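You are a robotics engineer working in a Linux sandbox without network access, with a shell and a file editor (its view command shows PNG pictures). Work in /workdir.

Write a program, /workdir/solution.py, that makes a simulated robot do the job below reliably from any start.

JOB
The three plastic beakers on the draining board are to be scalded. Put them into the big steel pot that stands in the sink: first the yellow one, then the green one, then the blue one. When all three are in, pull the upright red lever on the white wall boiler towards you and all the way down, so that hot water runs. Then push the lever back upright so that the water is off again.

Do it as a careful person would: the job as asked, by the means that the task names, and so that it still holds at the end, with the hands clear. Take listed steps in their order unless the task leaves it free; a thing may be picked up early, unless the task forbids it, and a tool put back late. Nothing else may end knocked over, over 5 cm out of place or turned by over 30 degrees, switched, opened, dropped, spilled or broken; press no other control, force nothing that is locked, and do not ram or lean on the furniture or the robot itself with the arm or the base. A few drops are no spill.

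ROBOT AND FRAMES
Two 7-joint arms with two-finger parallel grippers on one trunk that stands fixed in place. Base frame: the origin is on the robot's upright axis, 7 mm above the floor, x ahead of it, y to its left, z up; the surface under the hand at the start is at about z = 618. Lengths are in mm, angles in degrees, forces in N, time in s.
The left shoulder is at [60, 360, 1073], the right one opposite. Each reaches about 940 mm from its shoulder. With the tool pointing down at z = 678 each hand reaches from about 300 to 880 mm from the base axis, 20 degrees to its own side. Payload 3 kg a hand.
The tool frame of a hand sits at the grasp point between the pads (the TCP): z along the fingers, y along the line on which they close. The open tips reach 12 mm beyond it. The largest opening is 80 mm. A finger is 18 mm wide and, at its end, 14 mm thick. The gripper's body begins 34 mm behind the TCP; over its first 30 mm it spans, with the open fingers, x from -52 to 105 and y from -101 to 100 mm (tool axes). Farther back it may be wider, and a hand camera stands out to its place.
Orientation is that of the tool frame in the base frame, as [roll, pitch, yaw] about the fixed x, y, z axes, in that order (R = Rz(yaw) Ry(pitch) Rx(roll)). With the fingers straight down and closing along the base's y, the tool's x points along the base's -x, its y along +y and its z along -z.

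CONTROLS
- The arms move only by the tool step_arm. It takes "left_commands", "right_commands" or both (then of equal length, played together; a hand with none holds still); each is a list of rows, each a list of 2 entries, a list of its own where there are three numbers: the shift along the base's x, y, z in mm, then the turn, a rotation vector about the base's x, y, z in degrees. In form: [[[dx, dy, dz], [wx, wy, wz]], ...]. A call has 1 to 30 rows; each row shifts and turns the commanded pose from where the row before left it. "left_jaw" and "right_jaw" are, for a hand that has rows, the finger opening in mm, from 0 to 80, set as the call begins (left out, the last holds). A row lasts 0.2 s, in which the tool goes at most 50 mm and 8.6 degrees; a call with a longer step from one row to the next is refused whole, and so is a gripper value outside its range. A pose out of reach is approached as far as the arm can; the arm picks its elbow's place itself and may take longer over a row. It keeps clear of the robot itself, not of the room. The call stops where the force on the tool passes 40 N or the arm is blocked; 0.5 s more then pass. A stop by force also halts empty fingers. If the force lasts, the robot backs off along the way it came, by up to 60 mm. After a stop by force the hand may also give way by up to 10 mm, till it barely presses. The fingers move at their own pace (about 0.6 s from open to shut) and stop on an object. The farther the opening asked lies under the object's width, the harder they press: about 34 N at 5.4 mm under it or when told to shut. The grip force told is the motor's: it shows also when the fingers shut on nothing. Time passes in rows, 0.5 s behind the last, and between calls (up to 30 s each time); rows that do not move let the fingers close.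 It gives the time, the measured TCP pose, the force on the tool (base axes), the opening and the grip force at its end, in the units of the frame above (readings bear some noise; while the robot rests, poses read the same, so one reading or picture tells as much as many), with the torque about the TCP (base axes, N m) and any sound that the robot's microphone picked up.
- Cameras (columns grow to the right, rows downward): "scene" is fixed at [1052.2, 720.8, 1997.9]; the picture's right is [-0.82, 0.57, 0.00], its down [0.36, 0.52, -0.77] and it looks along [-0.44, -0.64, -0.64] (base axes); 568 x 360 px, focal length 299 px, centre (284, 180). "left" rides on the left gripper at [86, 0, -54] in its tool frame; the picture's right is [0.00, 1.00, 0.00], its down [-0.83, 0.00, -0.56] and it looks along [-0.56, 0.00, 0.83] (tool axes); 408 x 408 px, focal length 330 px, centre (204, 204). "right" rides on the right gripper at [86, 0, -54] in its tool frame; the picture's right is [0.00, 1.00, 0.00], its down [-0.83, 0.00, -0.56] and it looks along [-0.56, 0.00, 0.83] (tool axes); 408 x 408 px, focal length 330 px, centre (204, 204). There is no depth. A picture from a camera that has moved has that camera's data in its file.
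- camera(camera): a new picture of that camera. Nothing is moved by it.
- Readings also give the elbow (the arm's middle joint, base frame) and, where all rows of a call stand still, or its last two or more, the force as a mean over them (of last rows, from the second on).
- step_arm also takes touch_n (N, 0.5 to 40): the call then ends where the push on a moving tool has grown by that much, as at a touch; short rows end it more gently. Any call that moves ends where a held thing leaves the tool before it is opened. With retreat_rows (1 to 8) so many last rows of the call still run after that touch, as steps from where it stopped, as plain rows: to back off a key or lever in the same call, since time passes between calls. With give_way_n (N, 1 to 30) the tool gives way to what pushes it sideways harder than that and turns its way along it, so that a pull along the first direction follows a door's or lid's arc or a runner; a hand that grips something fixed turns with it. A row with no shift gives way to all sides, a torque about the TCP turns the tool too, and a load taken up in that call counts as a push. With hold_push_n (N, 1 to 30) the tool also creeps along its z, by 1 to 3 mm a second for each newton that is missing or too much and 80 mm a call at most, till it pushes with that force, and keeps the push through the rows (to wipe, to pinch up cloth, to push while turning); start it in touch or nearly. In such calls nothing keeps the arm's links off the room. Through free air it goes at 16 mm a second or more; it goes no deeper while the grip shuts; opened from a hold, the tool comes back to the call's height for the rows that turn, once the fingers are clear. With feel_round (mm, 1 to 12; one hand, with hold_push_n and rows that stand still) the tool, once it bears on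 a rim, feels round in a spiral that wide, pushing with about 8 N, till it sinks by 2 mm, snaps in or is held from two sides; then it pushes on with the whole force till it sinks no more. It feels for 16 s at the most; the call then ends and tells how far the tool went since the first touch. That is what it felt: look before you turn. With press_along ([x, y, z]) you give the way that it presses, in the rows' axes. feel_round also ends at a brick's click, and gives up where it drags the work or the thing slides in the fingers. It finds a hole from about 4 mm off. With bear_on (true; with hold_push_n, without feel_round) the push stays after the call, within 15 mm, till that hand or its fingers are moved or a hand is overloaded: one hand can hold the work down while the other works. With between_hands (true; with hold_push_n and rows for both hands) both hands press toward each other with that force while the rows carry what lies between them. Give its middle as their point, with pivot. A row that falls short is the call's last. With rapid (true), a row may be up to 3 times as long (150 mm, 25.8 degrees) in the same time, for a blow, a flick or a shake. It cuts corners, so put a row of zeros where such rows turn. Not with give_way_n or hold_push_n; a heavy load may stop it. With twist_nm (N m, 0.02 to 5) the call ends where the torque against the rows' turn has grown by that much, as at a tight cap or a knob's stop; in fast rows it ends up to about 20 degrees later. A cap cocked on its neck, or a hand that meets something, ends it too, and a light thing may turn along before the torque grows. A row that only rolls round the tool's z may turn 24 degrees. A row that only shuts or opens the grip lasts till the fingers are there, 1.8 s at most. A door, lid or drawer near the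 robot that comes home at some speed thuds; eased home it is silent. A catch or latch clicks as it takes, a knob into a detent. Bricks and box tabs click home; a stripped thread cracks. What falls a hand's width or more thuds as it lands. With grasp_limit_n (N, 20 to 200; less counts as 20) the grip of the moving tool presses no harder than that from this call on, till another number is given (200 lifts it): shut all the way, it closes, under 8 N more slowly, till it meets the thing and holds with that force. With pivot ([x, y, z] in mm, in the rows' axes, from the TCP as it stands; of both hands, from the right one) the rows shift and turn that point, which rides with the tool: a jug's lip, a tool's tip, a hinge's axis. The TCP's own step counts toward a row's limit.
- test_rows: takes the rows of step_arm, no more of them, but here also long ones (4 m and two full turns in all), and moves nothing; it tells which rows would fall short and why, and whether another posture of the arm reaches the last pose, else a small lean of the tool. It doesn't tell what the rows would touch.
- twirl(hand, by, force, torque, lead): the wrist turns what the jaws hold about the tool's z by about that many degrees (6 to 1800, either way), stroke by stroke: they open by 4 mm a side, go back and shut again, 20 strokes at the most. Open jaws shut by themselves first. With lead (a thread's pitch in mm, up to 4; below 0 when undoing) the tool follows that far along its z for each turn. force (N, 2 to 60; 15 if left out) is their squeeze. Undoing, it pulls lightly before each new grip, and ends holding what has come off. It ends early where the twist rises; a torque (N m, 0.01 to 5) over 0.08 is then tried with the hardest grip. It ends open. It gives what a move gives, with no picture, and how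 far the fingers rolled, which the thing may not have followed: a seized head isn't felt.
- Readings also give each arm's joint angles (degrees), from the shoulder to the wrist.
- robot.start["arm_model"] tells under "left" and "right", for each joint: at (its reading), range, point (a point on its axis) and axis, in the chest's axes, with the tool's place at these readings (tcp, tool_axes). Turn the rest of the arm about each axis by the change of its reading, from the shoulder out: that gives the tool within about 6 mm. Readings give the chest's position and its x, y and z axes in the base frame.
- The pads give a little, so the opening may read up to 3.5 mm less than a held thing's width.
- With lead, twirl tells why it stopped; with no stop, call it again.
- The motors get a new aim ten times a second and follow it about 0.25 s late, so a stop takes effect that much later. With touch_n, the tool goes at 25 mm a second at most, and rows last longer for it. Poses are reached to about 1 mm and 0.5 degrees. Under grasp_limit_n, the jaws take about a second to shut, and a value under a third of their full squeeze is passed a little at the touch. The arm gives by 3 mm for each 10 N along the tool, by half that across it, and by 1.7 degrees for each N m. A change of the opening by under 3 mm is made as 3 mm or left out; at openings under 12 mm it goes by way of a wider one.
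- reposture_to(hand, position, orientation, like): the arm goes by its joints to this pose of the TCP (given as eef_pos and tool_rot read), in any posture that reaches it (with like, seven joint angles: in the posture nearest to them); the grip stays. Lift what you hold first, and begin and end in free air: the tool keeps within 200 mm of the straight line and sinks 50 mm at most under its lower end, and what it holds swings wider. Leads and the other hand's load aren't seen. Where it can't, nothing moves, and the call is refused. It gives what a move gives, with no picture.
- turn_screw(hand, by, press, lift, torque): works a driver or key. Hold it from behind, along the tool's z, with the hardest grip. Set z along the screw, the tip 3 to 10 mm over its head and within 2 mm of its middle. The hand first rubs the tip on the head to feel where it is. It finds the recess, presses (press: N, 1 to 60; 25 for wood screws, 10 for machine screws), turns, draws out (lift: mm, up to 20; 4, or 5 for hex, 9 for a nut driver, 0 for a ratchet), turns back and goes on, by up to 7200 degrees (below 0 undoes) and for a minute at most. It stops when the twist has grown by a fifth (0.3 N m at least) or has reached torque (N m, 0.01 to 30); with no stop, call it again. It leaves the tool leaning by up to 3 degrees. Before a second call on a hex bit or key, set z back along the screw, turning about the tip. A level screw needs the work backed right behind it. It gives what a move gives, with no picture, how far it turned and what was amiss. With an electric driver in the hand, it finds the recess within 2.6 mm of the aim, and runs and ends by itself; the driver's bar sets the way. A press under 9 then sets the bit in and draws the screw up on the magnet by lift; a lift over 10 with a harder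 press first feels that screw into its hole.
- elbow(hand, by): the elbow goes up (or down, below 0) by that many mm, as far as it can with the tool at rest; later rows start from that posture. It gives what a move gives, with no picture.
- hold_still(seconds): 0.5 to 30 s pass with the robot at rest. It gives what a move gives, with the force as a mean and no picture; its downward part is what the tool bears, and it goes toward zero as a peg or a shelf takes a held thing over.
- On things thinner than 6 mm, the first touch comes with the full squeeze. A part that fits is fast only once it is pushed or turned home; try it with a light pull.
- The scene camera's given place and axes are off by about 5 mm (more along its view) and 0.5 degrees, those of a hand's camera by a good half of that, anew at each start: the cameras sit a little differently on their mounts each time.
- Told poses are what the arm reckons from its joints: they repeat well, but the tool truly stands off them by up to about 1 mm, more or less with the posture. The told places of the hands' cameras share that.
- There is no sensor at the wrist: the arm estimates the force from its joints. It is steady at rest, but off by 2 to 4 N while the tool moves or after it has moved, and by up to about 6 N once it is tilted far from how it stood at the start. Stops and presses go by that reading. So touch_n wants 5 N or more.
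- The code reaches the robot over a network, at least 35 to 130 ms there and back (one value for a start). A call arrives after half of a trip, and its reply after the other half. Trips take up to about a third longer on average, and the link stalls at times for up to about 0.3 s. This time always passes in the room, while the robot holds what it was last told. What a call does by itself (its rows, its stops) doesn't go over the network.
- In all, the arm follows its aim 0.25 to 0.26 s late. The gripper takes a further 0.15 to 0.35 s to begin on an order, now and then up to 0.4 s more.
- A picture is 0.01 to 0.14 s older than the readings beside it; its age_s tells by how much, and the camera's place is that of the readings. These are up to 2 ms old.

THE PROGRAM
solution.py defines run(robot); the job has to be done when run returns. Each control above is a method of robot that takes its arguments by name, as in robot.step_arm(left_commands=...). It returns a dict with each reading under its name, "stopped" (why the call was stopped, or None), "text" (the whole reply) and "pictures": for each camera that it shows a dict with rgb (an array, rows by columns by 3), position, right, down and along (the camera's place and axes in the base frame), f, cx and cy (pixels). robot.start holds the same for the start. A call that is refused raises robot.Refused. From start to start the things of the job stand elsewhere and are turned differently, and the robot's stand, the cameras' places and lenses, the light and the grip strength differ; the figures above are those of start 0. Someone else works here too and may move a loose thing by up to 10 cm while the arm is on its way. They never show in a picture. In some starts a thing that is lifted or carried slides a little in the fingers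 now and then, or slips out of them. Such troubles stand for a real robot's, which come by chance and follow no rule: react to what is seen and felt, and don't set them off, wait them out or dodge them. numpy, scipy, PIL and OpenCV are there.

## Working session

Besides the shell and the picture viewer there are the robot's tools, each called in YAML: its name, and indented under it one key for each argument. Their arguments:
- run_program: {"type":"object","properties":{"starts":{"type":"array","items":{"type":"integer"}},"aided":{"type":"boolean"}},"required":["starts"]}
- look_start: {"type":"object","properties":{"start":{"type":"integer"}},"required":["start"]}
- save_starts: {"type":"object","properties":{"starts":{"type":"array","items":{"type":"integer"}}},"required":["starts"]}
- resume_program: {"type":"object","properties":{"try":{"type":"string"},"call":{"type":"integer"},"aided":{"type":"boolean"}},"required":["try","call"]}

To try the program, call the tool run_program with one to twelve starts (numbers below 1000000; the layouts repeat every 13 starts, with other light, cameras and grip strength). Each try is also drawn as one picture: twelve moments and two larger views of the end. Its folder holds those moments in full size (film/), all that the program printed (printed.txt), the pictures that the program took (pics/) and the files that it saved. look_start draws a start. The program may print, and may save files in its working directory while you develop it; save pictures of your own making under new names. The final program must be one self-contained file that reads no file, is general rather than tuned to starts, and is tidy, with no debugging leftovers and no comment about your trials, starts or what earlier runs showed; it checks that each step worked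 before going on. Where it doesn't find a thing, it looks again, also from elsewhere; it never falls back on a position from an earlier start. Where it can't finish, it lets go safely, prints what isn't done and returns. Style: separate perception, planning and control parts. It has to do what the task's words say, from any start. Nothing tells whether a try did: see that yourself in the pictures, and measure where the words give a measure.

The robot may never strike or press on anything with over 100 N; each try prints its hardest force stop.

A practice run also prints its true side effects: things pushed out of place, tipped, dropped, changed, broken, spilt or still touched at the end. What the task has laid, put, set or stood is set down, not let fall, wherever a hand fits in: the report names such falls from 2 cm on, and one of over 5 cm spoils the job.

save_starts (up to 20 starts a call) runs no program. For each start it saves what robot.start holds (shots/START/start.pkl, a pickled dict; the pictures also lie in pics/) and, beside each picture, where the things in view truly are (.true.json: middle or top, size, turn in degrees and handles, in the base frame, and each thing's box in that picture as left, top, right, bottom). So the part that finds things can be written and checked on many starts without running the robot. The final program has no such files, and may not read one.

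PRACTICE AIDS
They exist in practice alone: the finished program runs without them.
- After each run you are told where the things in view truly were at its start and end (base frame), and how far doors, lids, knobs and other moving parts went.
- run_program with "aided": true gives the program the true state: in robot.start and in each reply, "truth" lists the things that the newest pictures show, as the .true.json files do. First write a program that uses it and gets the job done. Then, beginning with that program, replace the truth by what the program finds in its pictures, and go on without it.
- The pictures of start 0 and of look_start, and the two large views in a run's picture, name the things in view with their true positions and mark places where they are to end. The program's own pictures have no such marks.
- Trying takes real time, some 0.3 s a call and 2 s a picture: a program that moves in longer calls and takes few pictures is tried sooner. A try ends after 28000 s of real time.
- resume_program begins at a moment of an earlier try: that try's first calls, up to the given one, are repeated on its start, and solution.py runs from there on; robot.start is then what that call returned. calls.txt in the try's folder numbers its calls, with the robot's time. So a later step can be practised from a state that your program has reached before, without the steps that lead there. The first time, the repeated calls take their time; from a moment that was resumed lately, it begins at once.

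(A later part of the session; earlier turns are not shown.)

```bash
cd /workdir && cat src/30_arm.py src/50_control.py
```

```text
# ======================================================================================
# Planning: the arm and the room
# ======================================================================================

def hand_balls():
    """Balls (x, y, z, radius) that fill the hand without its fingers, in the tool frame."""
    balls = [(x, y, z, 7) for x in (-12.5, 12.5) for y in (-94.5, 94.5) for z in (-41, -60, -79, -97)]
    balls += [(0, y, z, 20) for y in (-75, -45, -15, 15, 45, 75) for z in (-54, -88)]
    balls += [(-38, 0, -56, 21), (-38, 0, -70, 21)]                       # the box on its back
    balls += [(91, 0, -64, 18), (68, 0, -76, 8), (48, 0, -85, 8)]         # the camera and its stalk
    balls += [(0, 0, -128, 46), (0, 0, -165, 45), (0, 0, -205, 46), (0, 0, -250, 47)]
    balls += [(-8, y, -128, 24) for y in (-72, -45, 45, 72)]              # the flange's grip and lead
    return np.array(balls, float)


def finger_balls(opening):
    """Balls that fill both fingers at this opening, in the tool frame."""
    finger = [(-3, 7, 5, 7.5), (3, 7, 5, 7.5), (0, 10, -8, 10), (0, 16, -24, 11)]
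    return np.array([(x, side * (opening / 2 + y), z, r) for x, y, z, r in finger for side in (-1, 1)])


def beaker_balls(beaker):
    """Balls that fill one beaker or many."""
    heights, radii = np.array([28.0, 55.0, 85.0]), np.array([28.0, 31.5, 35.0])
    centres = beaker.foot[..., None, :] + heights[:, None] * beaker.axis[..., None, :]
    return np.concatenate([centres, np.broadcast_to(radii[:, None], centres[..., :1].shape)], -1)


HAND_BALLS = hand_balls()
STRAIGHT_ELBOW = np.radians(29)


def place_balls(balls, pos, rot):
    """Centres of tool-frame balls for one or many tool poses."""
    return pos[..., None, :] + balls[..., :3] @ np.swapaxes(rot, -1, -2)


class Arm:
    """Kinematics and bulk of one arm. Every method takes many postures at once."""

    def __init__(self, reading, name):
        model = reading["arm_model"][name]
        chest, axes = np.array(reading["chest position"]), np.array(reading["chest axes"])
        self.name = name
        self.rest = np.radians(model["at"])
        self.low, self.high = np.radians(model["range"]).T
        self.points = chest + np.array(model["point"]) @ axes
        self.axes = unit(np.array(model["axis"]) @ axes)
        self.tcp = chest + np.array(model["tcp"]) @ axes
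        self.tool = Rotation.from_matrix((np.array(model["tool_axes"]) @ axes).T).as_matrix()
        self.shoulder = self.points[0]
        self._fill_links()

    def _fill_links(self):
        """Balls for the upper arm, the elbow, the forearm and the wrist, each with its last joint."""
        shoulder, knuckle, elbow, wrist = self.points[[0, 2, 3, 4]]
        fore = self.axes[4] * np.sign(self.axes[4] @ (wrist - elbow))
        side = self.axes[5] * -np.sign(self.axes[5, 1] * shoulder[1])     # the forearms bulge toward each other
        balls = [(2, shoulder + s * (knuckle - shoulder), 62) for s in (0, 0.4, 0.75)]
        balls += [(3, elbow + s * self.axes[3], 58) for s in (-55, 55)]
        balls += [(3, wrist - 315 * fore, 58)]
        balls += [(4, wrist - back * fore + out * side, radius) for back, out, radius in (
            (255, 0, 57), (200, 35, 52), (155, 85, 36), (115, 95, 33), (75, 98, 33), (40, 98, 38),
            (0, 85, 51), (0, 45, 51))]
        balls += [(5, wrist, 50)]
        self.ball_joint = np.array([b[0] for b in balls])
        self.ball_centres = np.array([b[1] for b in balls])
        self.radii = np.r_[[b[2] for b in balls], HAND_BALLS[:, 3]]

    def _links(self, q):
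        """For each joint, the turn and shift that the links behind it have made from rest."""
        rot, shift = np.eye(3), np.zeros(3)
        rots, shifts = [], []
        for axis, point, angle in zip(self.axes, self.points, (q - self.rest).T):
            cross = np.cross(np.eye(3), axis)
            angle = np.asarray(angle)[..., None, None]
            joint = np.eye(3) + np.sin(angle) * cross + (1 - np.cos(angle)) * (cross @ cross)
            shift = shift + apply(rot, point - joint @ point)
            rot = rot @ joint
            rots.append(rot)
            shifts.append(shift)
        return np.stack(rots, -3), np.stack(shifts, -2)

    def pose(self, q):
        rots, shifts = self._links(q)
        return rots[..., 6, :, :] @ self.tcp + shifts[..., 6, :], rots[..., 6, :, :] @ self.tool

    def balls(self, q):
        """Centres of the balls whose sizes are self.radii."""
        rots, shifts = self._links(q)
        links = apply(rots[..., self.ball_joint, :, :], self.ball_centres) + shifts[..., self.ball_joint, :]
        return np.concatenate([links, place_balls(HAND_BALLS, *self.pose(q))], -2)

    def keep_out(self, q):
        """A few generous balls round the arm in one posture."""
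        big = self.radii > 40
        hand = place_balls(np.array([[20.0, -55, -50], [20, 55, -50]]), *self.pose(q))
        return np.r_[np.c_[self.balls(q)[big], self.radii[big] + 30], np.c_[hand, [115, 115]]]

    def step(self, q, pos, rot, wish=None):
        """The least joint motion toward the poses, as the robot takes it, and the miss before it."""
        rots, shifts = self._links(q)
        tcp = rots[:, 6] @ self.tcp + shifts[:, 6]
        axes = apply(rots, self.axes)
        levers = (tcp[:, None] - apply(rots, self.points) - shifts) / 1000
        jacobian_t = np.concatenate([np.cross(axes, levers), axes], -1)
        jacobian = np.swapaxes(jacobian_t, 1, 2)
        error = np.c_[(pos - tcp) / 1000, np.radians(turn_between(rots[:, 6] @ self.tool, rot))]
        wish = np.zeros_like(q) if wish is None else wish
        damping = (2e-5 + 0.05 * length(error) ** 2)[:, None, None] * np.eye(6)
        weights = np.linalg.solve(jacobian @ jacobian_t + damping, (error - apply(jacobian, wish))[..., None])
        return wish + (jacobian_t @ weights)[..., 0], length(error * [1000, 1000, 1000, 200, 200, 200])

    def solve(self, pos, rot):
        """Elbow-up postures for the poses, and their shortfall: 0 if in reach with travel to spare."""
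        q = np.tile(self.rest, (len(pos), 1))
        q[:, 0] = np.radians(bearing(pos - self.shoulder)) * np.sign(self.axes[0, 2])
        q[:, 1:] = np.radians([15, 0, 100, 0, 55, 0])
        relative = np.swapaxes(self.pose(q)[1], 1, 2) @ rot
        spin = np.arctan2(relative[:, 1, 0] - relative[:, 0, 1], relative[:, 0, 0] + relative[:, 1, 1])
        q[:, 6] = spin * np.sign(self.axes[6] @ self.tool[:, 2])
        middle = (self.low[6] + self.high[6]) / 2
        miss, busy = np.zeros(len(q)), np.arange(len(q))
        for _ in range(24):
            q[:, 6] = (q[:, 6] - middle + np.pi) % (2 * np.pi) + middle - np.pi
            wish = -0.8 * q[busy] * (np.arange(7) == 2)
            change, miss[busy] = self.step(q[busy], pos[busy], rot[busy], wish)
            q[busy] += change
            q[:, 3] = np.maximum(q[:, 3], STRAIGHT_ELBOW)
            busy = busy[np.abs(change).max(1) > 2e-3]
            if not len(busy):
                break
        return q, np.maximum(miss - 1, 0) + np.maximum(5 - self.spare_travel(q), 0)

    def spare_travel(self, q):
        """Degrees to the nearest joint limit or to the stretched elbow."""
        limits = np.minimum(q - self.low, self.high - q).min(-1)
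        return np.degrees(np.minimum(limits, q[..., 3] - STRAIGHT_ELBOW))


def outside(*gaps):
    """Signed distance from a solid, given the signed distances from its bounding faces."""
    gaps = np.stack(np.broadcast_arrays(*gaps), -1)
    return length(np.maximum(gaps, 0)) + np.minimum(gaps.max(-1), 0)


@dataclass
class Room:
    """What the arms have to keep clear of. The pot is given by the middle of its floor."""
    sink: Sink
    pot: np.ndarray = None
    beakers: dict = field(default_factory=dict)
    other_arm: np.ndarray = field(default_factory=lambda: np.zeros((0, 4)))
    mind_tap: bool = True

    def without(self, colour):
        return replace(self, beakers={c: b for c, b in self.beakers.items() if c != colour})

    def in_pot(self, beaker):
        off = beaker.middle - self.pot
        return length(off[:2]) < POT_INNER and off[2] < POT_DEPTH

    def pot_distance(self, points):
        off = points - self.pot
        radius, over = length(off[..., :2]), off[..., 2] - POT_DEPTH
        wall = outside(np.abs(radius - POT_RIM) - (POT_RIM - POT_INNER), over)
        handles = outside(np.maximum(POT_RIM - radius, radius - POT_HANDLES), over + 8)
        return np.minimum(wall, handles)

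    def beaker_distance(self, points):
        nearest = np.full(points.shape[:-1], np.inf)
        for beaker in self.beakers.values():
            along = (points - beaker.foot) @ beaker.axis
            across = length(points - beaker.foot - along[..., None] * beaker.axis)
            radius = np.interp(along, [0, BEAKER_HEIGHT], [BEAKER_FOOT, BEAKER_RIM])
            nearest = np.minimum(nearest, outside(across - radius, np.maximum(-along, along - BEAKER_HEIGHT)))
        return nearest

    def fitting_distance(self, points):
        local = self.sink.from_base(points)
        beside = np.maximum(self.sink.inside_by(points) - 2, FITTING_BOXES[0, 0, 0] - local[..., 0])
        nearest = np.minimum(outside(beside, local[..., 2]), local[..., 2] + SINK_DEPTH)
        for low, high in np.r_[FITTING_BOXES, TAP_BOX] if self.mind_tap else FITTING_BOXES:
            gaps = np.maximum(low - local, local - high)
            nearest = np.minimum(nearest, length(np.maximum(gaps, 0)) + np.minimum(gaps.max(-1), 0))
        for ball in SPOUT_BALLS:
            nearest = np.minimum(nearest, length(local - ball[:3]) - ball[3])
        return nearest

    def clearance(self, centres, radii):
        """The least gap between each set of balls and the room."""
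        gaps = np.minimum(self.fitting_distance(centres), self.beaker_distance(centres))
        if self.pot is not None:
            gaps = np.minimum(gaps, self.pot_distance(centres))
        for ball in self.other_arm:
            gaps = np.minimum(gaps, length(centres - ball[:3]) - ball[3])
        return (gaps - radii).min(-1)

    def arm_clearance(self, arm, q, carried=None):
        """The least gap of the arm in each posture, with further balls that ride on the tool."""
        gaps = self.clearance(arm.balls(q), arm.radii)
        if carried is None:
            return gaps
        return np.minimum(gaps, self.clearance(place_balls(carried, *arm.pose(q)), carried[..., 3]))


# ======================================================================================
# Control
# ======================================================================================

FREE, CARRYING, NEAR, FEELING, CREEPING = 42.0, 30.0, 15.0, 5.0, 1.5      # speeds in mm a row
TURN_SPEED = 7.0                                                          # degrees a row
TOUCH = 7.0                                                               # N


class Trouble(Exception):
    """A step that can't be done as things stand."""


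def eased_times(duration):
    """Row ends that cover a duration in steps of one at most, gently at both ends."""
    count = int(np.ceil(duration + (1 if duration > 1.5 else 0)))
    steps = np.ones(count)
    steps[[0, -1]] = 0.5
    return duration * np.r_[0, np.cumsum(steps)] / steps.sum()


def rows_along(positions, rots, speed):
    """The rows that lead through the poses, in as many calls as they need."""
    efforts = np.maximum(length(np.diff(positions, axis=0)) / speed,
                         length(turn_between(rots[:-1], rots[1:])) / min(TURN_SPEED, speed / 3))
    clock = np.r_[0, np.cumsum(efforts + 1e-6)]
    parts = int(np.ceil(clock[-1] / 28))
    for part in range(parts):
        times = np.minimum(part * clock[-1] / parts + eased_times(clock[-1] / parts), clock[-1])
        places = np.stack([np.interp(times, clock, axis) for axis in positions.T], 1)
        turns = Slerp(clock, Rotation.from_matrix(rots))(times).as_matrix()
        yield np.stack([np.diff(places, axis=0), turn_between(turns[:-1], turns[1:])], 1).tolist()


class Hand:
    """Moves one hand, keeps its newest readings and takes its pictures."""

    def __init__(self, robot, name):
        self.robot, self.name = robot, name
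        self.arm = Arm(robot.start, name)
        self._note(robot.start)
        self.first_view = View(robot.start["pictures"][name], (self.pos, self.rot), self.width)
        self._finger_views = []
        self.calibrate(self.first_view)

    def _note(self, reading):
        self.pos = np.array(reading[f"{self.name}_eef_pos"], float)
        self.rot = Rotation.from_euler("xyz", reading[f"{self.name}_tool_rot"], degrees=True).as_matrix()
        self.q = np.radians(reading[f"{self.name}_joint angles"])
        self.width = float(reading[f"{self.name}_gripper_width"])
        self.force = np.array(reading[f"{self.name}_contact_force"], float)
        self.aim = self.pos, self.rot
        self.blocked = "blocked" in (reading.get("stopped") or "")
        self.reading = reading  #DBG

    def calibrate(self, view):
        """Improve the camera's place with a picture of the empty fingers."""
        self._finger_views.append(view)
        self.mount_error = find_mount_error(self._finger_views)
        for seen in self._finger_views:
            seen.set_mount_error(self.mount_error)

    def look(self):
        picture = self.robot.camera(camera=self.name)["pictures"][self.name]
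        view = View(picture, (self.pos, self.rot), self.width, self.mount_error)
        if self.width > 70 and len(self._finger_views) < 4:
            self.calibrate(view)
        keep(picture, self)  #DBG
        return view

    def _step(self, rows, **options):
        reading = self.robot.step_arm(**{f"{self.name}_commands": rows}, **options)
        self._note(reading)
        if reading["stopped"]: log("   stop:", reading["stopped"][:70], self.pos, self.force, self.width)  #DBG
        return reading["stopped"]

    def follow(self, positions, rots, speed, touch=None, loaded=False):
        """Lead the tool through the poses. Returns whether it came to their end.

        Under a load the tool lags behind its aim, and the next move has to go on from the aim.
        """
        positions = np.r_[[self.aim[0]], positions]
        rots = np.r_[[self.aim[1]], np.broadcast_to(rots, (len(positions) - 1, 3, 3))]
        options = {"touch_n": float(touch)} if touch else {}
        if any(self._step(rows, **options) for rows in rows_along(positions, rots, speed)):
            return False
        if loaded:
            self.aim = positions[-1], rots[-1]
        return True

    def move(self, pos, rot=None, speed=NEAR, touch=None):
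        return self.follow([pos], self.rot if rot is None else rot, speed, touch)

    def feel_toward(self, pos, rot, touch=TOUCH):
        """Go gently to a pose, or till a touch comes twice at one place. Returns whether it arrived."""
        for attempt in range(6):
            before = self.pos
            if self.move(pos, rot, FEELING, touch):
                return True
            if self.blocked or (attempt and length(self.pos - before) < 3):
                break
        return length(self.pos - pos) < 2

    def set_opening(self, opening):
        """Move the fingers and wait till they are there or have met something."""
        still = [[[0.0] * 3] * 2]
        for _ in range(4):
            before = self.width
            if abs(before - opening) < 1.5:
                break
            stopped = self._step(2 * still, **{f"{self.name}_jaw": float(opening)})
            if not stopped and abs(self.width - before) < 0.5:
                break

    def set_elbow(self):
        """Bring the elbow to where the plans take it to be, with the tool at rest."""
        q, shortfall = self.arm.solve(self.pos[None], self.rot[None])
        if shortfall[0] > 0 or length(self.arm.balls(q[0]) - self.arm.balls(self.q)).max() < 15:
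            return
        was = np.degrees(self.q), self.pos  #DBG
        try:
            self._note(self.robot.reposture_to(
                hand=self.name, position=self.pos.tolist(), like=np.degrees(q[0]).tolist(),
                orientation=Rotation.from_matrix(self.rot).as_euler("xyz", degrees=True).tolist()))
        except self.robot.Refused as e:  #DBG
            log("   refused", e)  #DBG
            self._note(self.robot.elbow(hand=self.name, by=100))  #DBG
        except self.robot.Refused:
            self._note(self.robot.elbow(hand=self.name, by=100))
        log("   elbow", was[0], "want", np.degrees(q[0]), "got", np.degrees(self.q), self.pos - was[1])  #DBG

    @property
    def pinches(self):
        """Whether the shut fingers have something thin between them."""
        return 0.8 < self.width < 11
```

```bash
cd /workdir && cat src/40_plan.py
```

```text
# ======================================================================================
# Planning: grips, places and paths
# ======================================================================================
# A beaker is pinched by its wall, one finger inside and one outside. A "hold" is the
# beaker's pose in the tool frame.

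GRIP_DEPTH = 11.0               # of the grasp point below the rim
PICK_OPENING, RELEASE_OPENING = 36.0, 15.0
APPROACH, LIFT = 60.0, 55.0
FINGERS_DOWN = tool_rot(0, 0)
RELAY_SPOTS = (-235, 80), (-240, 135), (-165, 70), (-100, 70), (-248, 22)     # toward the wall, beside the sink


def pinch_hold(side, pitch):
    """The holds with the beaker to one side of the fingers and the hand pitched against its axis."""
    side, pitch = np.broadcast_arrays(np.asarray(side, float), pitch)
    height = BEAKER_HEIGHT - GRIP_DEPTH * np.cos(np.radians(pitch))
    wall = BEAKER_RIM - 3 - GRIP_DEPTH * np.tan(np.radians(BEAKER_WALL_SLOPE))
    to_tool = np.swapaxes(turn(side[..., None] * [-BEAKER_WALL_SLOPE, 0, 0]) @ tool_rot(0, pitch), -1, -2)
    return Beaker(-apply(to_tool, side[..., None] * [0, wall, 0] + height[..., None] * UP), to_tool @ UP)


def swing_onto(first, second):
    """The smallest turns that take the first directions to the second."""
    axis = np.cross(first, second)
    return turn(unit(axis) * np.degrees(np.arctan2(length(axis), (first * second).sum(-1)))[..., None])


def holding_poses(hold, beaker, yaws):
    """Tool poses that have the beaker in this hold, turned by the yaws about its axis."""
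    rot = swing_onto(UP, beaker.axis) @ turn(yaws[:, None] * UP) @ swing_onto(hold.axis @ FINGERS_DOWN.T, UP)
    rot = rot @ FINGERS_DOWN
    return beaker.foot - apply(rot, hold.foot), rot


def tightness(gap, scale):
    """A cost that is 1 at no gap, fades with the gap and grows steadily with an overlap."""
    return np.exp(-np.maximum(gap, 0) / scale) - np.minimum(gap, 0) / scale


def posture_cost(arm, q, shortfall):
    return tightness(arm.spare_travel(q) - 5, 5) + np.where(shortfall > 0, 20 + shortfall, 0)


@dataclass
class Stance:
    """A tool pose with the posture that reaches it."""
    pos: np.ndarray
    rot: np.ndarray
    q: np.ndarray
    cost: float = 0.0


def stance_at(arm, pos, rot):
    return Stance(pos, rot, arm.solve(pos[None], rot[None])[0][0])


def cheapest(pos, rot, q, costs, usable):
    if not usable.any():
        return None
    best = np.where(usable, costs, np.inf).argmin()
    return Stance(pos[best], rot[best], q[best], costs[best])


def approach_offset(rot, beaker):
    """From a grip to where the fingers stand ready before the beaker's mouth."""
    return APPROACH * unit(beaker.axis - rot[..., 2])


def plan_grip(arm, room, hold, beaker, like):
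    """How to take up or set down a beaker in this hold, in a posture like the given one; or None."""
    pos, rot = holding_poses(hold, beaker, np.arange(0, 360, 10.0))
    q, shortfall = arm.solve(pos, rot)
    fingers = finger_balls(PICK_OPENING)
    gap, finger_gap = room.arm_clearance(arm, q), room.clearance(place_balls(fingers, pos, rot), fingers[:, 3])
    for offset in (approach_offset(rot, beaker), LIFT * UP):
        q_off, short = arm.solve(pos + offset, rot)
        gap, shortfall = np.minimum(gap, room.arm_clearance(arm, q_off)), shortfall + short
    costs = (4 * tightness(gap, 10) + 4 * tightness(finger_gap, 5) + 2 * posture_cost(arm, q, shortfall)
             + 0.1 * length(q - like))
    return cheapest(pos, rot, q, costs, (shortfall == 0) & (gap > 6) & (finger_gap > 2))


def plan_relay(arms, rooms, beaker, worker, next_hold):
    """Stand a beaker beside the sink, where the worker can take it as needed.

    Returns the hand, its hold and the place, or None.
    """
    sink = rooms[worker].sink
    spots = [Beaker(sink.to_base([x, SINK_HALF + y, 0])) for x, y in RELAY_SPOTS]
    spots = [spot for spot in spots if rooms[worker].beaker_distance(spot.mouth) > BEAKER_RIM + 20
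             and plan_grip(arms[worker], rooms[worker], next_hold, spot, arms[worker].rest)]
    best, best_cost = None, np.inf
    for pitch, hand, side in itertools.product((0, 15, -15, 30, -30, -45, -60), HANDS, (-1, 1)):
        hold, cost = pinch_hold(side, pitch), abs(pitch) / 30
        pick = cost < best_cost and plan_grip(arms[hand], rooms[hand], hold, beaker, arms[hand].rest)
        for rank, spot in enumerate(spots if pick else []):
            put = plan_grip(arms[hand], rooms[hand], hold, spot, pick.q)
            if put and cost + pick.cost + put.cost + 0.3 * rank < best_cost:
                best, best_cost = (hand, hold, spot), cost + pick.cost + put.cost + 0.3 * rank
    return best


# ---- a scrap of paper that has caught on a beaker

SCRAP_OPENING, SCRAP_GRIP_HEIGHT = 76.0, 15.0
# Away from the beaker and up: along the wall, inward over the rim's bead, back, and down again.
SCRAP_WAY_OUT = np.array([(0, 80), (-16, 120), (-20, 140)], float)
SCRAP_WAY_BACK = np.array([(24, 140), (24, 20), (15, 2)], float)


def plan_scrap_grip(arm, room, beaker, heading):
    """A pinch across the scrap, near enough to the beaker for the paper not to droop; or None."""
    offsets, tilts = combinations(np.arange(94, 125, 3.0), np.arange(-15, 21, 5.0))
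    away = level(heading)
    pos, rot = beaker.foot + offsets[:, None] * away + SCRAP_GRIP_HEIGHT * UP, tool_rot(heading, tilts, 180)
    q, shortfall = arm.solve(pos, rot)
    gap = room.arm_clearance(arm, q)
    q_above, short_above = arm.solve(pos + SCRAP_WAY_BACK[0] @ [away, UP], rot)
    costs = 4 * tightness(gap, 3) + posture_cost(arm, q, shortfall) + offsets / 10 + np.abs(tilts) / 10
    usable = (shortfall + short_above == 0) & (gap > 3) & (room.arm_clearance(arm, q_above) > 12)
    return cheapest(pos, rot, q, costs, usable)


# ---- places in the pot, which is only a little wider than the hand

class SetDowns:
    """Ways to stand a beaker in the pot, with their costs.

    A row holds the foot's x and y from the pot's middle, the hand's yaw, the beaker's lean about
    x and y, the gap left under it, and the side and pitch of the pinch unless a hold is given.
    """
    STEPS = np.array([6, 6, 10, 2.5, 2.5, 3, 0, 4])

    def __init__(self, arm, room, rows, hold=None):
        self.rows = rows
        self.pot = room.pot
        lean, gap_below = np.c_[rows[:, 3:5], np.zeros(len(rows))], np.maximum(rows[:, 5], 0)
        holds = pinch_hold(rows[:, 6], rows[:, 7])
        if hold is not None:
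            holds.foot[:], holds.axis[:] = hold.foot, hold.axis
        self.feet = room.pot + np.c_[rows[:, :2], np.zeros(len(rows))]
        raised = gap_below + BEAKER_FOOT * np.sin(np.radians(length(lean)))
        self.pos, self.rot = holding_poses(holds, Beaker(self.feet + raised[:, None] * UP, turn(lean) @ UP), rows[:, 2])

        tool = np.r_[HAND_BALLS[HAND_BALLS[:, 2] > -70], finger_balls(RELEASE_OPENING)]
        balls = np.concatenate([np.broadcast_to(tool, (len(rows), *tool.shape)), beaker_balls(holds)], 1)
        self.centres, self.radii = place_balls(balls, self.pos, self.rot), balls[0, :, 3]

        gap = (room.pot_distance(place_balls(HAND_BALLS, self.pos, self.rot)) - HAND_BALLS[:, 3]).min(1)
        fits = gap > 0
        self.q, shortfall = np.tile(arm.rest, (len(rows), 1)), np.full(len(rows), 1000.0)
        if fits.any():
            self.q[fits], shortfall[fits] = arm.solve(self.pos[fits], self.rot[fits])
            gap[fits] = np.minimum(gap[fits], room.arm_clearance(arm, self.q[fits]))
        neighbours = np.minimum((room.beaker_distance(self.centres) - self.radii).min(1),
                                room.beaker_distance(self.feet + BEAKER_HEIGHT * UP) - BEAKER_RIM)
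        self.gap = gap
        self.costs = (8 * tightness(gap, 3) + 4 * tightness(neighbours, 3) + posture_cost(arm, self.q, shortfall)
                      + 4 * tightness(POT_INNER - BEAKER_RIM - length(rows[:, :2]), 3)
                      + 0.03 * length(lean) + (length(lean) / 11) ** 4 + gap_below / 8 + (gap_below / 20) ** 4
                      + 0.1 * (rows[:, 7] / 20) ** 2 + (rows[:, 7] / 28) ** 8)

    def crowding(self, feet):
        """The cost of each set-down (columns) beside a beaker already standing at each foot (rows)."""
        off = self.centres[None] - feet[:, None, None]
        gaps = (outside(length(off[..., :2]) - BEAKER_RIM, off[..., 2] - BEAKER_HEIGHT) - self.radii).min(-1)
        return 4 * tightness(np.minimum(gaps, length(self.feet[None] - feet[:, None]) - 2 * BEAKER_RIM), 3)


def explore_set_downs(arm, room, hold=None):
    """The best way found to each patch of the pot's floor."""
    rng = np.random.default_rng(0)
    rows = rng.uniform(-1, 1, (12000, 8)) * [70, 70, 180, 0, 0, 0, 1, 28]
    rows[:, 6] = np.sign(rows[:, 6])
    costs = SetDowns(arm, room, rows, hold).costs
    for generation in range(14):
        order = np.argsort(costs)
        keep = order[np.unique(np.round(rows[order, :2] / 9) @ [1, 100], return_index=True)[1]]
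        keep = keep[np.argsort(costs[keep])[:220]]
        rows, costs = rows[keep], costs[keep]
        if generation < 13:
            parents = rows[(len(rows) * rng.random(1100) ** 1.5).astype(int)]
            changes = rng.normal(size=parents.shape) * (rng.random(parents.shape) < 0.6)
            children = parents + changes * SetDowns.STEPS
            children[:, :2] += np.radians((children - parents)[:, [4, 3]]) * [-BEAKER_HEIGHT, BEAKER_HEIGHT]
            rows, costs = np.r_[rows, children], np.r_[costs, SetDowns(arm, room, children, hold).costs]
    return SetDowns(arm, room, rows, hold)


def sequence_costs(arm, room, plans, hold=None):
    """The costs of plans that each list one set-down for every beaker still to go in."""
    steps = [SetDowns(arm, room, plans[:, i], hold if i == 0 else None) for i in range(plans.shape[1])]
    return sum(step.costs for step in steps) + sum(
        np.diagonal(later.crowding(earlier.feet)) for earlier, later in itertools.combinations(steps, 2))


def polish_set_downs(arm, room, plan, hold=None, rounds=8):
    """A plan near the given one that suits the room and the hold best, and its cost."""
    def score(rows):
        return -sequence_costs(arm, room, rows.reshape(len(rows), *plan.shape), hold)

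    row, merit = climb(score, plan.ravel(), np.tile(SetDowns.STEPS / 5, len(plan)), rounds, 120)
    return row.reshape(plan.shape), -merit


def plan_set_downs(arm, room, count, hold=None):
    """Set-downs for one to three beakers that leave room for each other, and their cost."""
    later = explore_set_downs(arm, room) if count > 1 or hold is None else None
    first = later if hold is None else explore_set_downs(arm, room, hold)
    total = first.costs
    if count > 1:
        after_first = later.crowding(first.feet) + later.costs
        total = total[:, None] + after_first
    if count > 2:
        total = total[:, :, None] + after_first[:, None, :] + later.crowding(later.feet)
    chosen = np.unravel_index(total.argmin(), total.shape)
    plan = np.array([first.rows[chosen[0]]] + [later.rows[i] for i in chosen[1:]])
    return polish_set_downs(arm, room, plan, hold)


def plan_hover(arm, room, row, hold):
    """A stance straight above a set-down, with the beaker clear of the pot's rim."""
    down = SetDowns(arm, room, row[None], hold)
    pos = down.pos[0] + (POT_DEPTH + np.arange(110, 19, -15.0))[:, None] * UP
    rot = np.tile(down.rot[0], (len(pos), 1, 1))
    q, shortfall = arm.solve(pos, rot)
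    costs = 0.05 * np.arange(len(pos)) + 2 * tightness(room.arm_clearance(arm, q), 12) + posture_cost(arm, q, shortfall)
    return cheapest(pos, rot, q, costs, np.ones(len(pos), bool))


# ---- a pot at the edge of the arm's reach

ROOMY = 3.0                     # the cost up to which set-downs need no better place for the pot
PULL_DISTANCE, PULL_OPENING, PULL_RUN_UP, PULL_DIP = 38.0, 60.0, 12.0, 65.0


def plan_pot_pull(arm, room, direction):
    """Where to dip the open fingers into the pot to draw it along by its wall; or None."""
    pulled = replace(room, pot=room.pot + PULL_DISTANCE * direction)
    off_tap = length((room.sink.to_base(TAP_IN_SINK) - pulled.pot)[:2])
    if room.sink.inside_by(pulled.pot) < POT_RIM + 10 or off_tap > POT_INNER - 15:
        return None
    tilts, spins = combinations(np.arange(0, 41, 5.0), [0, 20, -20, 180, 160, -160])
    lean = turn(tilts[:, None] * level(bearing(arm.shoulder - room.pot) + 90))
    rot = lean @ tool_rot(bearing(-direction), 0, spins)
    fingers = finger_balls(PULL_OPENING)
    tips = place_balls(fingers[fingers[:, 2] > 0], np.zeros(3), rot)
    pos = room.pot + 60 * direction + (POT_DEPTH - 10 - tips[..., 2:].max(1)) * UP
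    for _ in range(4):
        pos += (room.pot_distance(place_balls(fingers, pos, rot)) - fingers[:, 3]).min(1)[:, None] * direction
    q_end, short_end = arm.solve(pos + PULL_DISTANCE * direction, rot)
    pos = pos - PULL_RUN_UP * direction
    q, shortfall = arm.solve(pos, rot)
    shortfall += short_end + arm.solve(pos + PULL_DIP * UP, rot)[1]
    gap = np.minimum(room.arm_clearance(arm, q), pulled.arm_clearance(arm, q_end))
    costs = 4 * tightness(gap, 8) + posture_cost(arm, q, shortfall) + tilts / 30 + np.abs(np.sin(np.radians(spins)))
    return cheapest(pos, rot, q, costs, (shortfall == 0) & (gap > 7))


# ---- the lever

LEVER_OPENING, LEVER_APPROACH, LEVER_SHORT_GRIP = 50.0, 70.0, 42.0


def lever_poses(lever, rot, angles):
    """Tool poses on the lever at these angles, as near the given orientations as the pads allow."""
    bar = lever.direction(angles)
    closing = np.broadcast_to(rot[..., 1], bar.shape)
    return lever.pivot + lever.grip * bar, swing_onto(closing, across(bar, closing)[0]) @ rot


def plan_lever_grip(arm, room, lever):
    """A pinch from both sides that can follow the lever all its way; or None."""
    swerves, tilts, spins = combinations([0, 8, -8, 16, -16], np.arange(57, 113, 5.0), [0, 180])
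    pos, rot = lever_poses(lever, tool_rot(lever.heading + swerves, tilts, spins), np.full(len(tilts), lever.angle))
    others = [(pos - LEVER_APPROACH * rot[:, :, 2], rot)]
    others += [lever_poses(lever, rot, np.full(len(tilts), angle)) for angle in (-5, LEVER_TRAVEL + 5)]
    room = replace(room, mind_tap=False)
    costs, usable = np.abs(swerves) / 4 + np.abs(tilts - 75) / 40 + spins / 200, np.ones(len(rot), bool)
    for pose in others + [(pos, rot)]:
        q, shortfall = arm.solve(*pose)
        gap = room.arm_clearance(arm, q)
        costs += posture_cost(arm, q, shortfall) + tightness(gap, 15) + 0.1 * tightness(np.abs(q[:, 5]), 0.2)
        usable &= (shortfall == 0) & (gap > 12)
    return cheapest(pos, rot, q, costs, usable)


# ---- looking, resting and getting there

def plan_views(arm, room, like, target, distances, slopes, headings):
    """Stances that aim the camera at the target, the best first. Earlier choices are preferred."""
    ranks = combinations(range(len(distances)), range(len(slopes)), range(len(headings))).sum(0)
    distance, slope, heading = combinations(distances, slopes, headings)
    rot = tool_rot(heading, 90 - slope - CAMERA_SLANT)
    pos = target - distance[:, None] * tool_rot(heading, 90 - slope)[:, :, 2] - rot @ CAMERA_IN_TOOL
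    q, shortfall = arm.solve(pos, rot)
    gap = room.arm_clearance(arm, q, finger_balls(80))
    costs = 0.2 * ranks + posture_cost(arm, q, shortfall) + 2 * tightness(gap, 20) + 0.1 * length(q - like)
    return [Stance(pos[i], rot[i], q[i], costs[i]) for i in np.argsort(costs) if shortfall[i] == 0 and gap[i] > 30]


def plan_rest(arm, room):
    """A stance drawn back toward the arm's own shoulder, clear of the room and of the other arm."""
    outward = np.sign(arm.shoulder[1]) * np.arange(20, -41, -10.0)
    pos, rot = arm.shoulder + 340 * level(outward) + 230 * UP, tool_rot(outward, 0)
    q = arm.solve(pos, rot)[0]
    costs = 10 * tightness(room.arm_clearance(arm, q), 30) + 0.1 * np.arange(len(q))
    return cheapest(pos, rot, q, costs, np.ones(len(q), bool))


def plan_path(arm, room, q, start_pos, goal, carried, floor=-np.inf):
    """Tool poses on a clear way to the goal, with the tool above the floor; or None.

    Each candidate is played through as the robot would follow it, elbow and all.
    """
    count = int(np.clip(max(length(goal.pos - start_pos) / 20, np.abs(goal.q - q).max() / 0.08), 6, 60))
    run = np.linspace(0, 1, count + 1)[:, None]
    curved, rots = arm.pose(q + run * (goal.q - q))
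    curved += (1 - run) * (start_pos - curved[0]) + run * (goal.pos - curved[-1])
    straight = start_pos + run * (goal.pos - start_pos)
    rots[-1] = goal.rot
    bulge = np.minimum(1, 1.3 * np.sin(np.pi * run))
    detours = [up * UP - back * level(room.sink.heading) for up in (0, 50, 130, -90) for back in (0, 70, 160, -70)]
    paths = np.array([way + bulge * detour for way in (straight, curved) for detour in detours])

    postures, miss = [np.tile(q, (len(paths), 1))], np.zeros(len(paths))
    for i in range(1, count + 1):
        now = postures[-1]
        for _ in range(3):
            change, left = arm.step(now, paths[:, i], rots[i])
            now = now + change
        postures.append(now)
        miss = np.maximum(miss, left)
    postures = np.stack(postures, 1)
    jerk = np.abs(np.diff(postures, axis=1)).max((1, 2))
    spare = arm.spare_travel(postures)
    gaps = room.arm_clearance(arm, postures.reshape(-1, 7), carried).reshape(len(paths), -1)
    wanted = np.minimum(30, np.minimum(gaps[:, :1] + 0.15 * length(paths - start_pos),
                                       np.maximum(gaps[:, -1:], 8) + 0.15 * length(paths - goal.pos)))
    lack = np.maximum(wanted - gaps, 0).max(1)
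    least = np.minimum(gaps[:, 0] - 2, np.clip(gaps[:, -1] - 3, 2, 6))
    usable = ((gaps.min(1) > least) & (miss < 2) & (jerk < 0.45)
              & (spare.min(1) > min(3, spare[0, 0] - 1)) & (paths[..., 2].min(1) > floor))
    if not usable.any():
        return None
    costs = length(np.diff(paths, axis=1)).sum(1) + 30 * lack + 300 * tightness(spare.min(1), 8)
    return paths[np.where(usable, costs, np.inf).argmin(), 1:], rots[1:]
```

```bash
cd /workdir && sed -n 1,270p src/60_job.py
```

```text
# ======================================================================================
# The job
# ======================================================================================

ATTEMPTS = 6
BEAKER_VIEWS = (340, 400, 460, 540), (52, 45, 60, 38)       # distances and slopes, the best first
WIDE_VIEWS = (520, 460, 600), (52, 45, 60, 38)


class Job:
    """The steps of the job, each checked before the next begins."""

    def __init__(self, robot):
        self.robot = robot
        self.hands = {name: Hand(robot, name) for name in HANDS}
        self.room = None
        self.worker = None              # the hand that reaches into the pot
        self.busy = None                # the hand that is out of its rest
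        self.hold = None                # of the beaker in the busy hand
        self.taken_from = None          # where that beaker stood
        self.paper_free = set()         # the beakers known to have no paper on them
        self.pot_drawn = False
        self.water_ran = False

    # ---- getting about

    def room_for(self, hand):
        """The room with the other arm where it is now."""
        other = next(h for h in self.hands.values() if h is not hand)
        return replace(self.room, other_arm=other.arm.keep_out(other.q))

    def nearest_hand(self, point):
        return min(self.hands.values(), key=lambda hand: length(hand.arm.shoulder - point))

    def use(self, hand):
        """Only one hand at a time leaves its rest."""
        if self.busy not in (None, hand):
            self.rest(self.busy)
        self.busy = hand

    def rest(self, hand):
        self.busy = hand
        self.travel(hand, plan_rest(hand.arm, self.room))
        self.busy = None

    def way_to(self, hand, goal):
        carried, floor = finger_balls(hand.width), -np.inf
        if self.hold:
            carried, floor = np.r_[carried, beaker_balls(self.hold)], min(hand.pos[2], goal.pos[2]) - 10
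        return plan_path(hand.arm, self.room_for(hand), hand.q, hand.pos, goal, carried, floor)

    def travel(self, hand, goal, by_rest=True):
        """Go to a stance by a clear way, if need be by way of the arm's rest."""
        self.use(hand)
        path = self.way_to(hand, goal)
        if path is None: log("   no path", hand.name, np.degrees(hand.q), np.degrees(goal.q))  #DBG
        if path is None and by_rest:
            self.travel(hand, plan_rest(hand.arm, self.room), by_rest=False)
            path = self.way_to(hand, goal)
        if path is None:
            raise Trouble("there is no clear way for the arm")
        if not hand.follow(*path, CARRYING if self.hold else FREE) or length(hand.pos - goal.pos) > 12:
            raise Trouble("the arm was stopped on its way")
        hand.set_elbow()

    def look_at(self, hand, target, distances, slopes, headings=None):
        """A list with the picture of the target, or an empty one if the hand can't get a view of it."""
        self.use(hand)
        if headings is None:
            headings = bearing(target - hand.arm.shoulder) + np.array([0, 25, -25, 50, -50, 80, -80])
        hand.set_opening(80)
        for stance in plan_views(hand.arm, self.room_for(hand), hand.q, target, distances, slopes, headings)[:8]:
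            if self.way_to(hand, stance):
                self.travel(hand, stance)
                return [hand.look()]
        log("   no view", hand.name, target)  #DBG
        return []

    # ---- finding things

    def find_the_workplace(self):
        """Find the pot and the sink, if need be by turning the hands' cameras round where they are."""
        views = [View(self.robot.start["pictures"]["scene"])] + [hand.first_view for hand in self.hands.values()]
        for spin in (45, -90, 130, None):
            found = find_pot_and_sink(views)
            sink = found and face_the_wall(views, found[1])
            if sink:
                break
            if spin is None:
                raise Trouble("the sink with the pot is not to be seen")
            for hand in self.hands.values():
                hand.move(hand.pos, turn(spin * UP) @ hand.rot, FREE)
                views.append(hand.look())
        beakers = {colour: find_beaker(views, colour, sink) for colour in ORDER}
        self.room = Room(sink, found[0], {colour: b for colour, b in beakers.items() if b})
        self.worker = self.nearest_hand(self.room.pot)
        log("first", self.worker.name, self.room.pot, sink, {c: b.foot for c, b in self.room.beakers.items()})  #DBG
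        for hand in self.hands.values():
            self.rest(hand)
        self.survey_sink()

    def survey_sink(self):
        """Measure the pot and the sink from two sides."""
        rim, views = self.room.pot + POT_DEPTH * UP, []
        toward = bearing(rim - self.worker.arm.shoulder)
        for side in (-1, 1):
            headings = toward + side * np.array([30, 15, 0])
            views += self.look_at(self.worker, rim, (420, 370, 470), (52, 45, 60), headings)
        pot = self.locate_pot(views, 4)
        sink = fit_sink(views, self.room.sink, pot[2] - POT_FLOOR)[0]
        for beaker in self.room.beakers.values():
            beaker.foot[2] = sink.origin[2]
        self.room = replace(self.room, sink=sink, pot=pot)
        log("survey", pot, sink)  #DBG

    def locate_pot(self, views, height_spread=0.3):
        for guess in pot_candidates(views, self.room.pot, (120, 120), 2) if views else []:
            pot, clarity, seen = fit_pot(views, guess, [4, 4, height_spread])
            log("   pot", pot, round(clarity, 2), round(seen, 2))  #DBG
            if clarity > 0.4 and seen > 0.15:
                return pot
        raise Trouble("the pot is not to be seen")

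    def look_into_pot(self, wanted=()):
        """Measure the pot and the beakers in it again. Returns the wanted colours that don't show."""
        missing = set(wanted)
        for swerve in (0, 50, -50):
            rim = self.room.pot + POT_DEPTH * UP
            headings = bearing(rim - self.worker.arm.shoulder) + swerve + np.array([0, 25, -25, 50, -50])
            views = self.look_at(self.worker, rim - 40 * UP, (370, 330, 410), (68, 62, 55), headings)
            self.room.pot = self.locate_pot(views)
            views[0].hide_all_but(pot_outline(self.room.pot)[0])
            found = {colour: find_beaker(views, colour, self.room.sink, anywhere=True) for colour in ORDER}
            found = {colour: b for colour, b in found.items() if b and self.room.in_pot(b)}
            log("   in pot", {c: (b.foot - self.room.pot, b.upright) for c, b in found.items()})  #DBG
            self.room.beakers.update(found)
            missing -= set(found)
            if not missing:
                break
        return missing

    def look_for_beaker(self, colour):
        """Measure a beaker from near by: where it was last seen, else wherever it shows."""
        sink = self.room.sink

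        def check(place, choices=BEAKER_VIEWS):
            views = self.look_at(self.nearest_hand(place), place, *choices)
            return views and find_beaker(views, colour, sink, anywhere=True)

        def hints():
            yield self.room.beakers.get(colour)
            yield find_beaker([View(self.robot.camera(camera="scene")["pictures"]["scene"])], colour, sink, True)
            yield Beaker(self.room.pot)
            for along in (350, 750, 0, 1000):
                yield check(sink.to_base([-140, along, 0]), WIDE_VIEWS)

        for hint in hints():
            if hint and self.room.in_pot(hint) and not self.look_into_pot([colour]):
                return self.room.beakers[colour]
            beaker = hint and check(hint.middle)
            if beaker and length(beaker.middle - hint.middle) > 70:
                self.room.beakers[colour] = beaker
                beaker = check(beaker.middle)
            if beaker:
                log("found", colour, beaker.middle, beaker.upright)  #DBG
                self.room.beakers[colour] = beaker
                return beaker
        raise Trouble(f"the {colour} beaker is not to be seen")

    def see_again(self, views, colour):
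        """Measure a beaker on the board anew. Returns how far its mouth is from where it was thought to be."""
        before = self.room.beakers[colour]
        seen = views and find_beaker(views, colour, self.room.sink, anywhere=not before.upright)
        if not seen:
            raise Trouble(f"the {colour} beaker is no longer where it was")
        self.room.beakers[colour] = seen
        log("   again", seen.middle, "shift", seen.mouth - before.mouth)  #DBG
        return seen.mouth - before.mouth

    # ---- paper at a beaker

    def free_from_paper(self, colour):
        """Paper that touches a beaker's foot may have caught on it and would be carried into the pot."""
        sink, foot = self.room.sink, self.room.beakers[colour].foot
        hand = self.nearest_hand(foot)

        def find_paper():
            if length(self.see_again(views[-1:], colour)) > 15:
                raise Trouble(f"the {colour} beaker doesn't keep still")
            hide_beakers(views[-1], self.room.beakers.values())
            heading, support = fit_scrap(views, self.room.beakers[colour], sink)
            log("   paper", heading - sink.heading, support)  #DBG
            grip = support > 0.35 and plan_scrap_grip(hand.arm, self.room_for(hand), self.room.beakers[colour], heading)
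            return grip, np.array([level(heading), UP]), support

        headings = sink.heading + np.array([90, 70, 110, 55, 40, -90, -65, -40, 0])
        views = self.look_at(hand, foot + 60 * level(sink.heading), (340, 390, 300, 460), (60, 52, 68), headings)
        views = views or self.look_at(hand, foot, *BEAKER_VIEWS)
        grip, axes, _ = find_paper()
        if grip:
            self.travel(hand, stance_at(hand.arm, grip.pos + SCRAP_WAY_BACK[0] @ axes, grip.rot))
            views.append(hand.look())
            grip, axes, support = find_paper()
            if grip and support > 0.52:
                self.unhook(hand, grip, axes)
                self.paper_free.add(colour)
                self.see_again([hand.look()], colour)
        self.paper_free.add(colour)

    @staticmethod
    def unhook(hand, grip, axes):
        """Slide the paper up and off the beaker's wall, and lay it back just clear of the beaker."""
        above = grip.pos + SCRAP_WAY_BACK[0] @ axes
        for _ in range(3):
            hand.set_opening(SCRAP_OPENING)
            hand.follow([above, grip.pos + 30 * UP], grip.rot, NEAR)
            hand.feel_toward(grip.pos, grip.rot)
            hand.set_opening(0)
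            for way, speed in ((SCRAP_WAY_OUT, FEELING), (SCRAP_WAY_BACK, NEAR)):
                lifted = hand.pinches
                for pos in grip.pos + way @ axes:
                    if hand.pinches and not hand.move(pos, grip.rot, speed):
                        hand.move(pos, grip.rot, speed)
            log("   unhooked", lifted, hand.width)  #DBG
            hand.set_opening(80)
            hand.move(above, grip.rot)
            if lifted:
                return
        raise Trouble("the paper at a beaker can't be taken hold of")

    # ---- handling the beakers

    def pick_up(self, hand, colour, hold, like):
        """Take the beaker by its wall and lift it, following it if it has been moved."""
        self.use(hand)
        hand.set_opening(80)
        for _ in range(4):
            beaker = self.room.beakers[colour]
            grip = plan_grip(hand.arm, self.room_for(hand).without(colour), hold, beaker, like)
            if not grip:
                raise Trouble(f"the {colour} beaker is out of reach")
            self.travel(hand, stance_at(hand.arm, grip.pos + approach_offset(grip.rot, beaker), grip.rot))
            shift = self.see_again([hand.look()], colour)
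            if length(shift) < 8:
                break
        else:
            raise Trouble(f"the {colour} beaker doesn't keep still")
        ready = hand.pos + shift
        hand.set_opening(PICK_OPENING)
        if hand.move(ready, grip.rot) and hand.feel_toward(grip.pos + shift, grip.rot):
            hand.set_opening(0)
        if not hand.pinches:
            hand.set_opening(PICK_OPENING)
            hand.move(ready)
            raise Trouble(f"the fingers missed the {colour} beaker")
        self.hold, self.taken_from = hold, self.room.beakers.pop(colour)
        hand.move(hand.pos + LIFT * UP)
        log("   lifted", hand.name, hand.width, hand.force, np.degrees(hand.q))  #DBG
        if not hand.pinches:
            self.room.beakers[colour] = self.taken_from
            hand.move(ready)
            raise Trouble(f"the {colour} beaker has slipped out of the fingers")

    def check_hold(self, hand, colour):
        """See how the beaker hangs in the fingers. Returns the picture without the beaker."""
        view = hand.look()
        expected = Beaker(hand.pos + hand.rot @ self.hold.foot, hand.rot @ self.hold.axis)
        seen = fit_held_beaker(view, colour, expected) if hand.pinches else None
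        if not seen:
```

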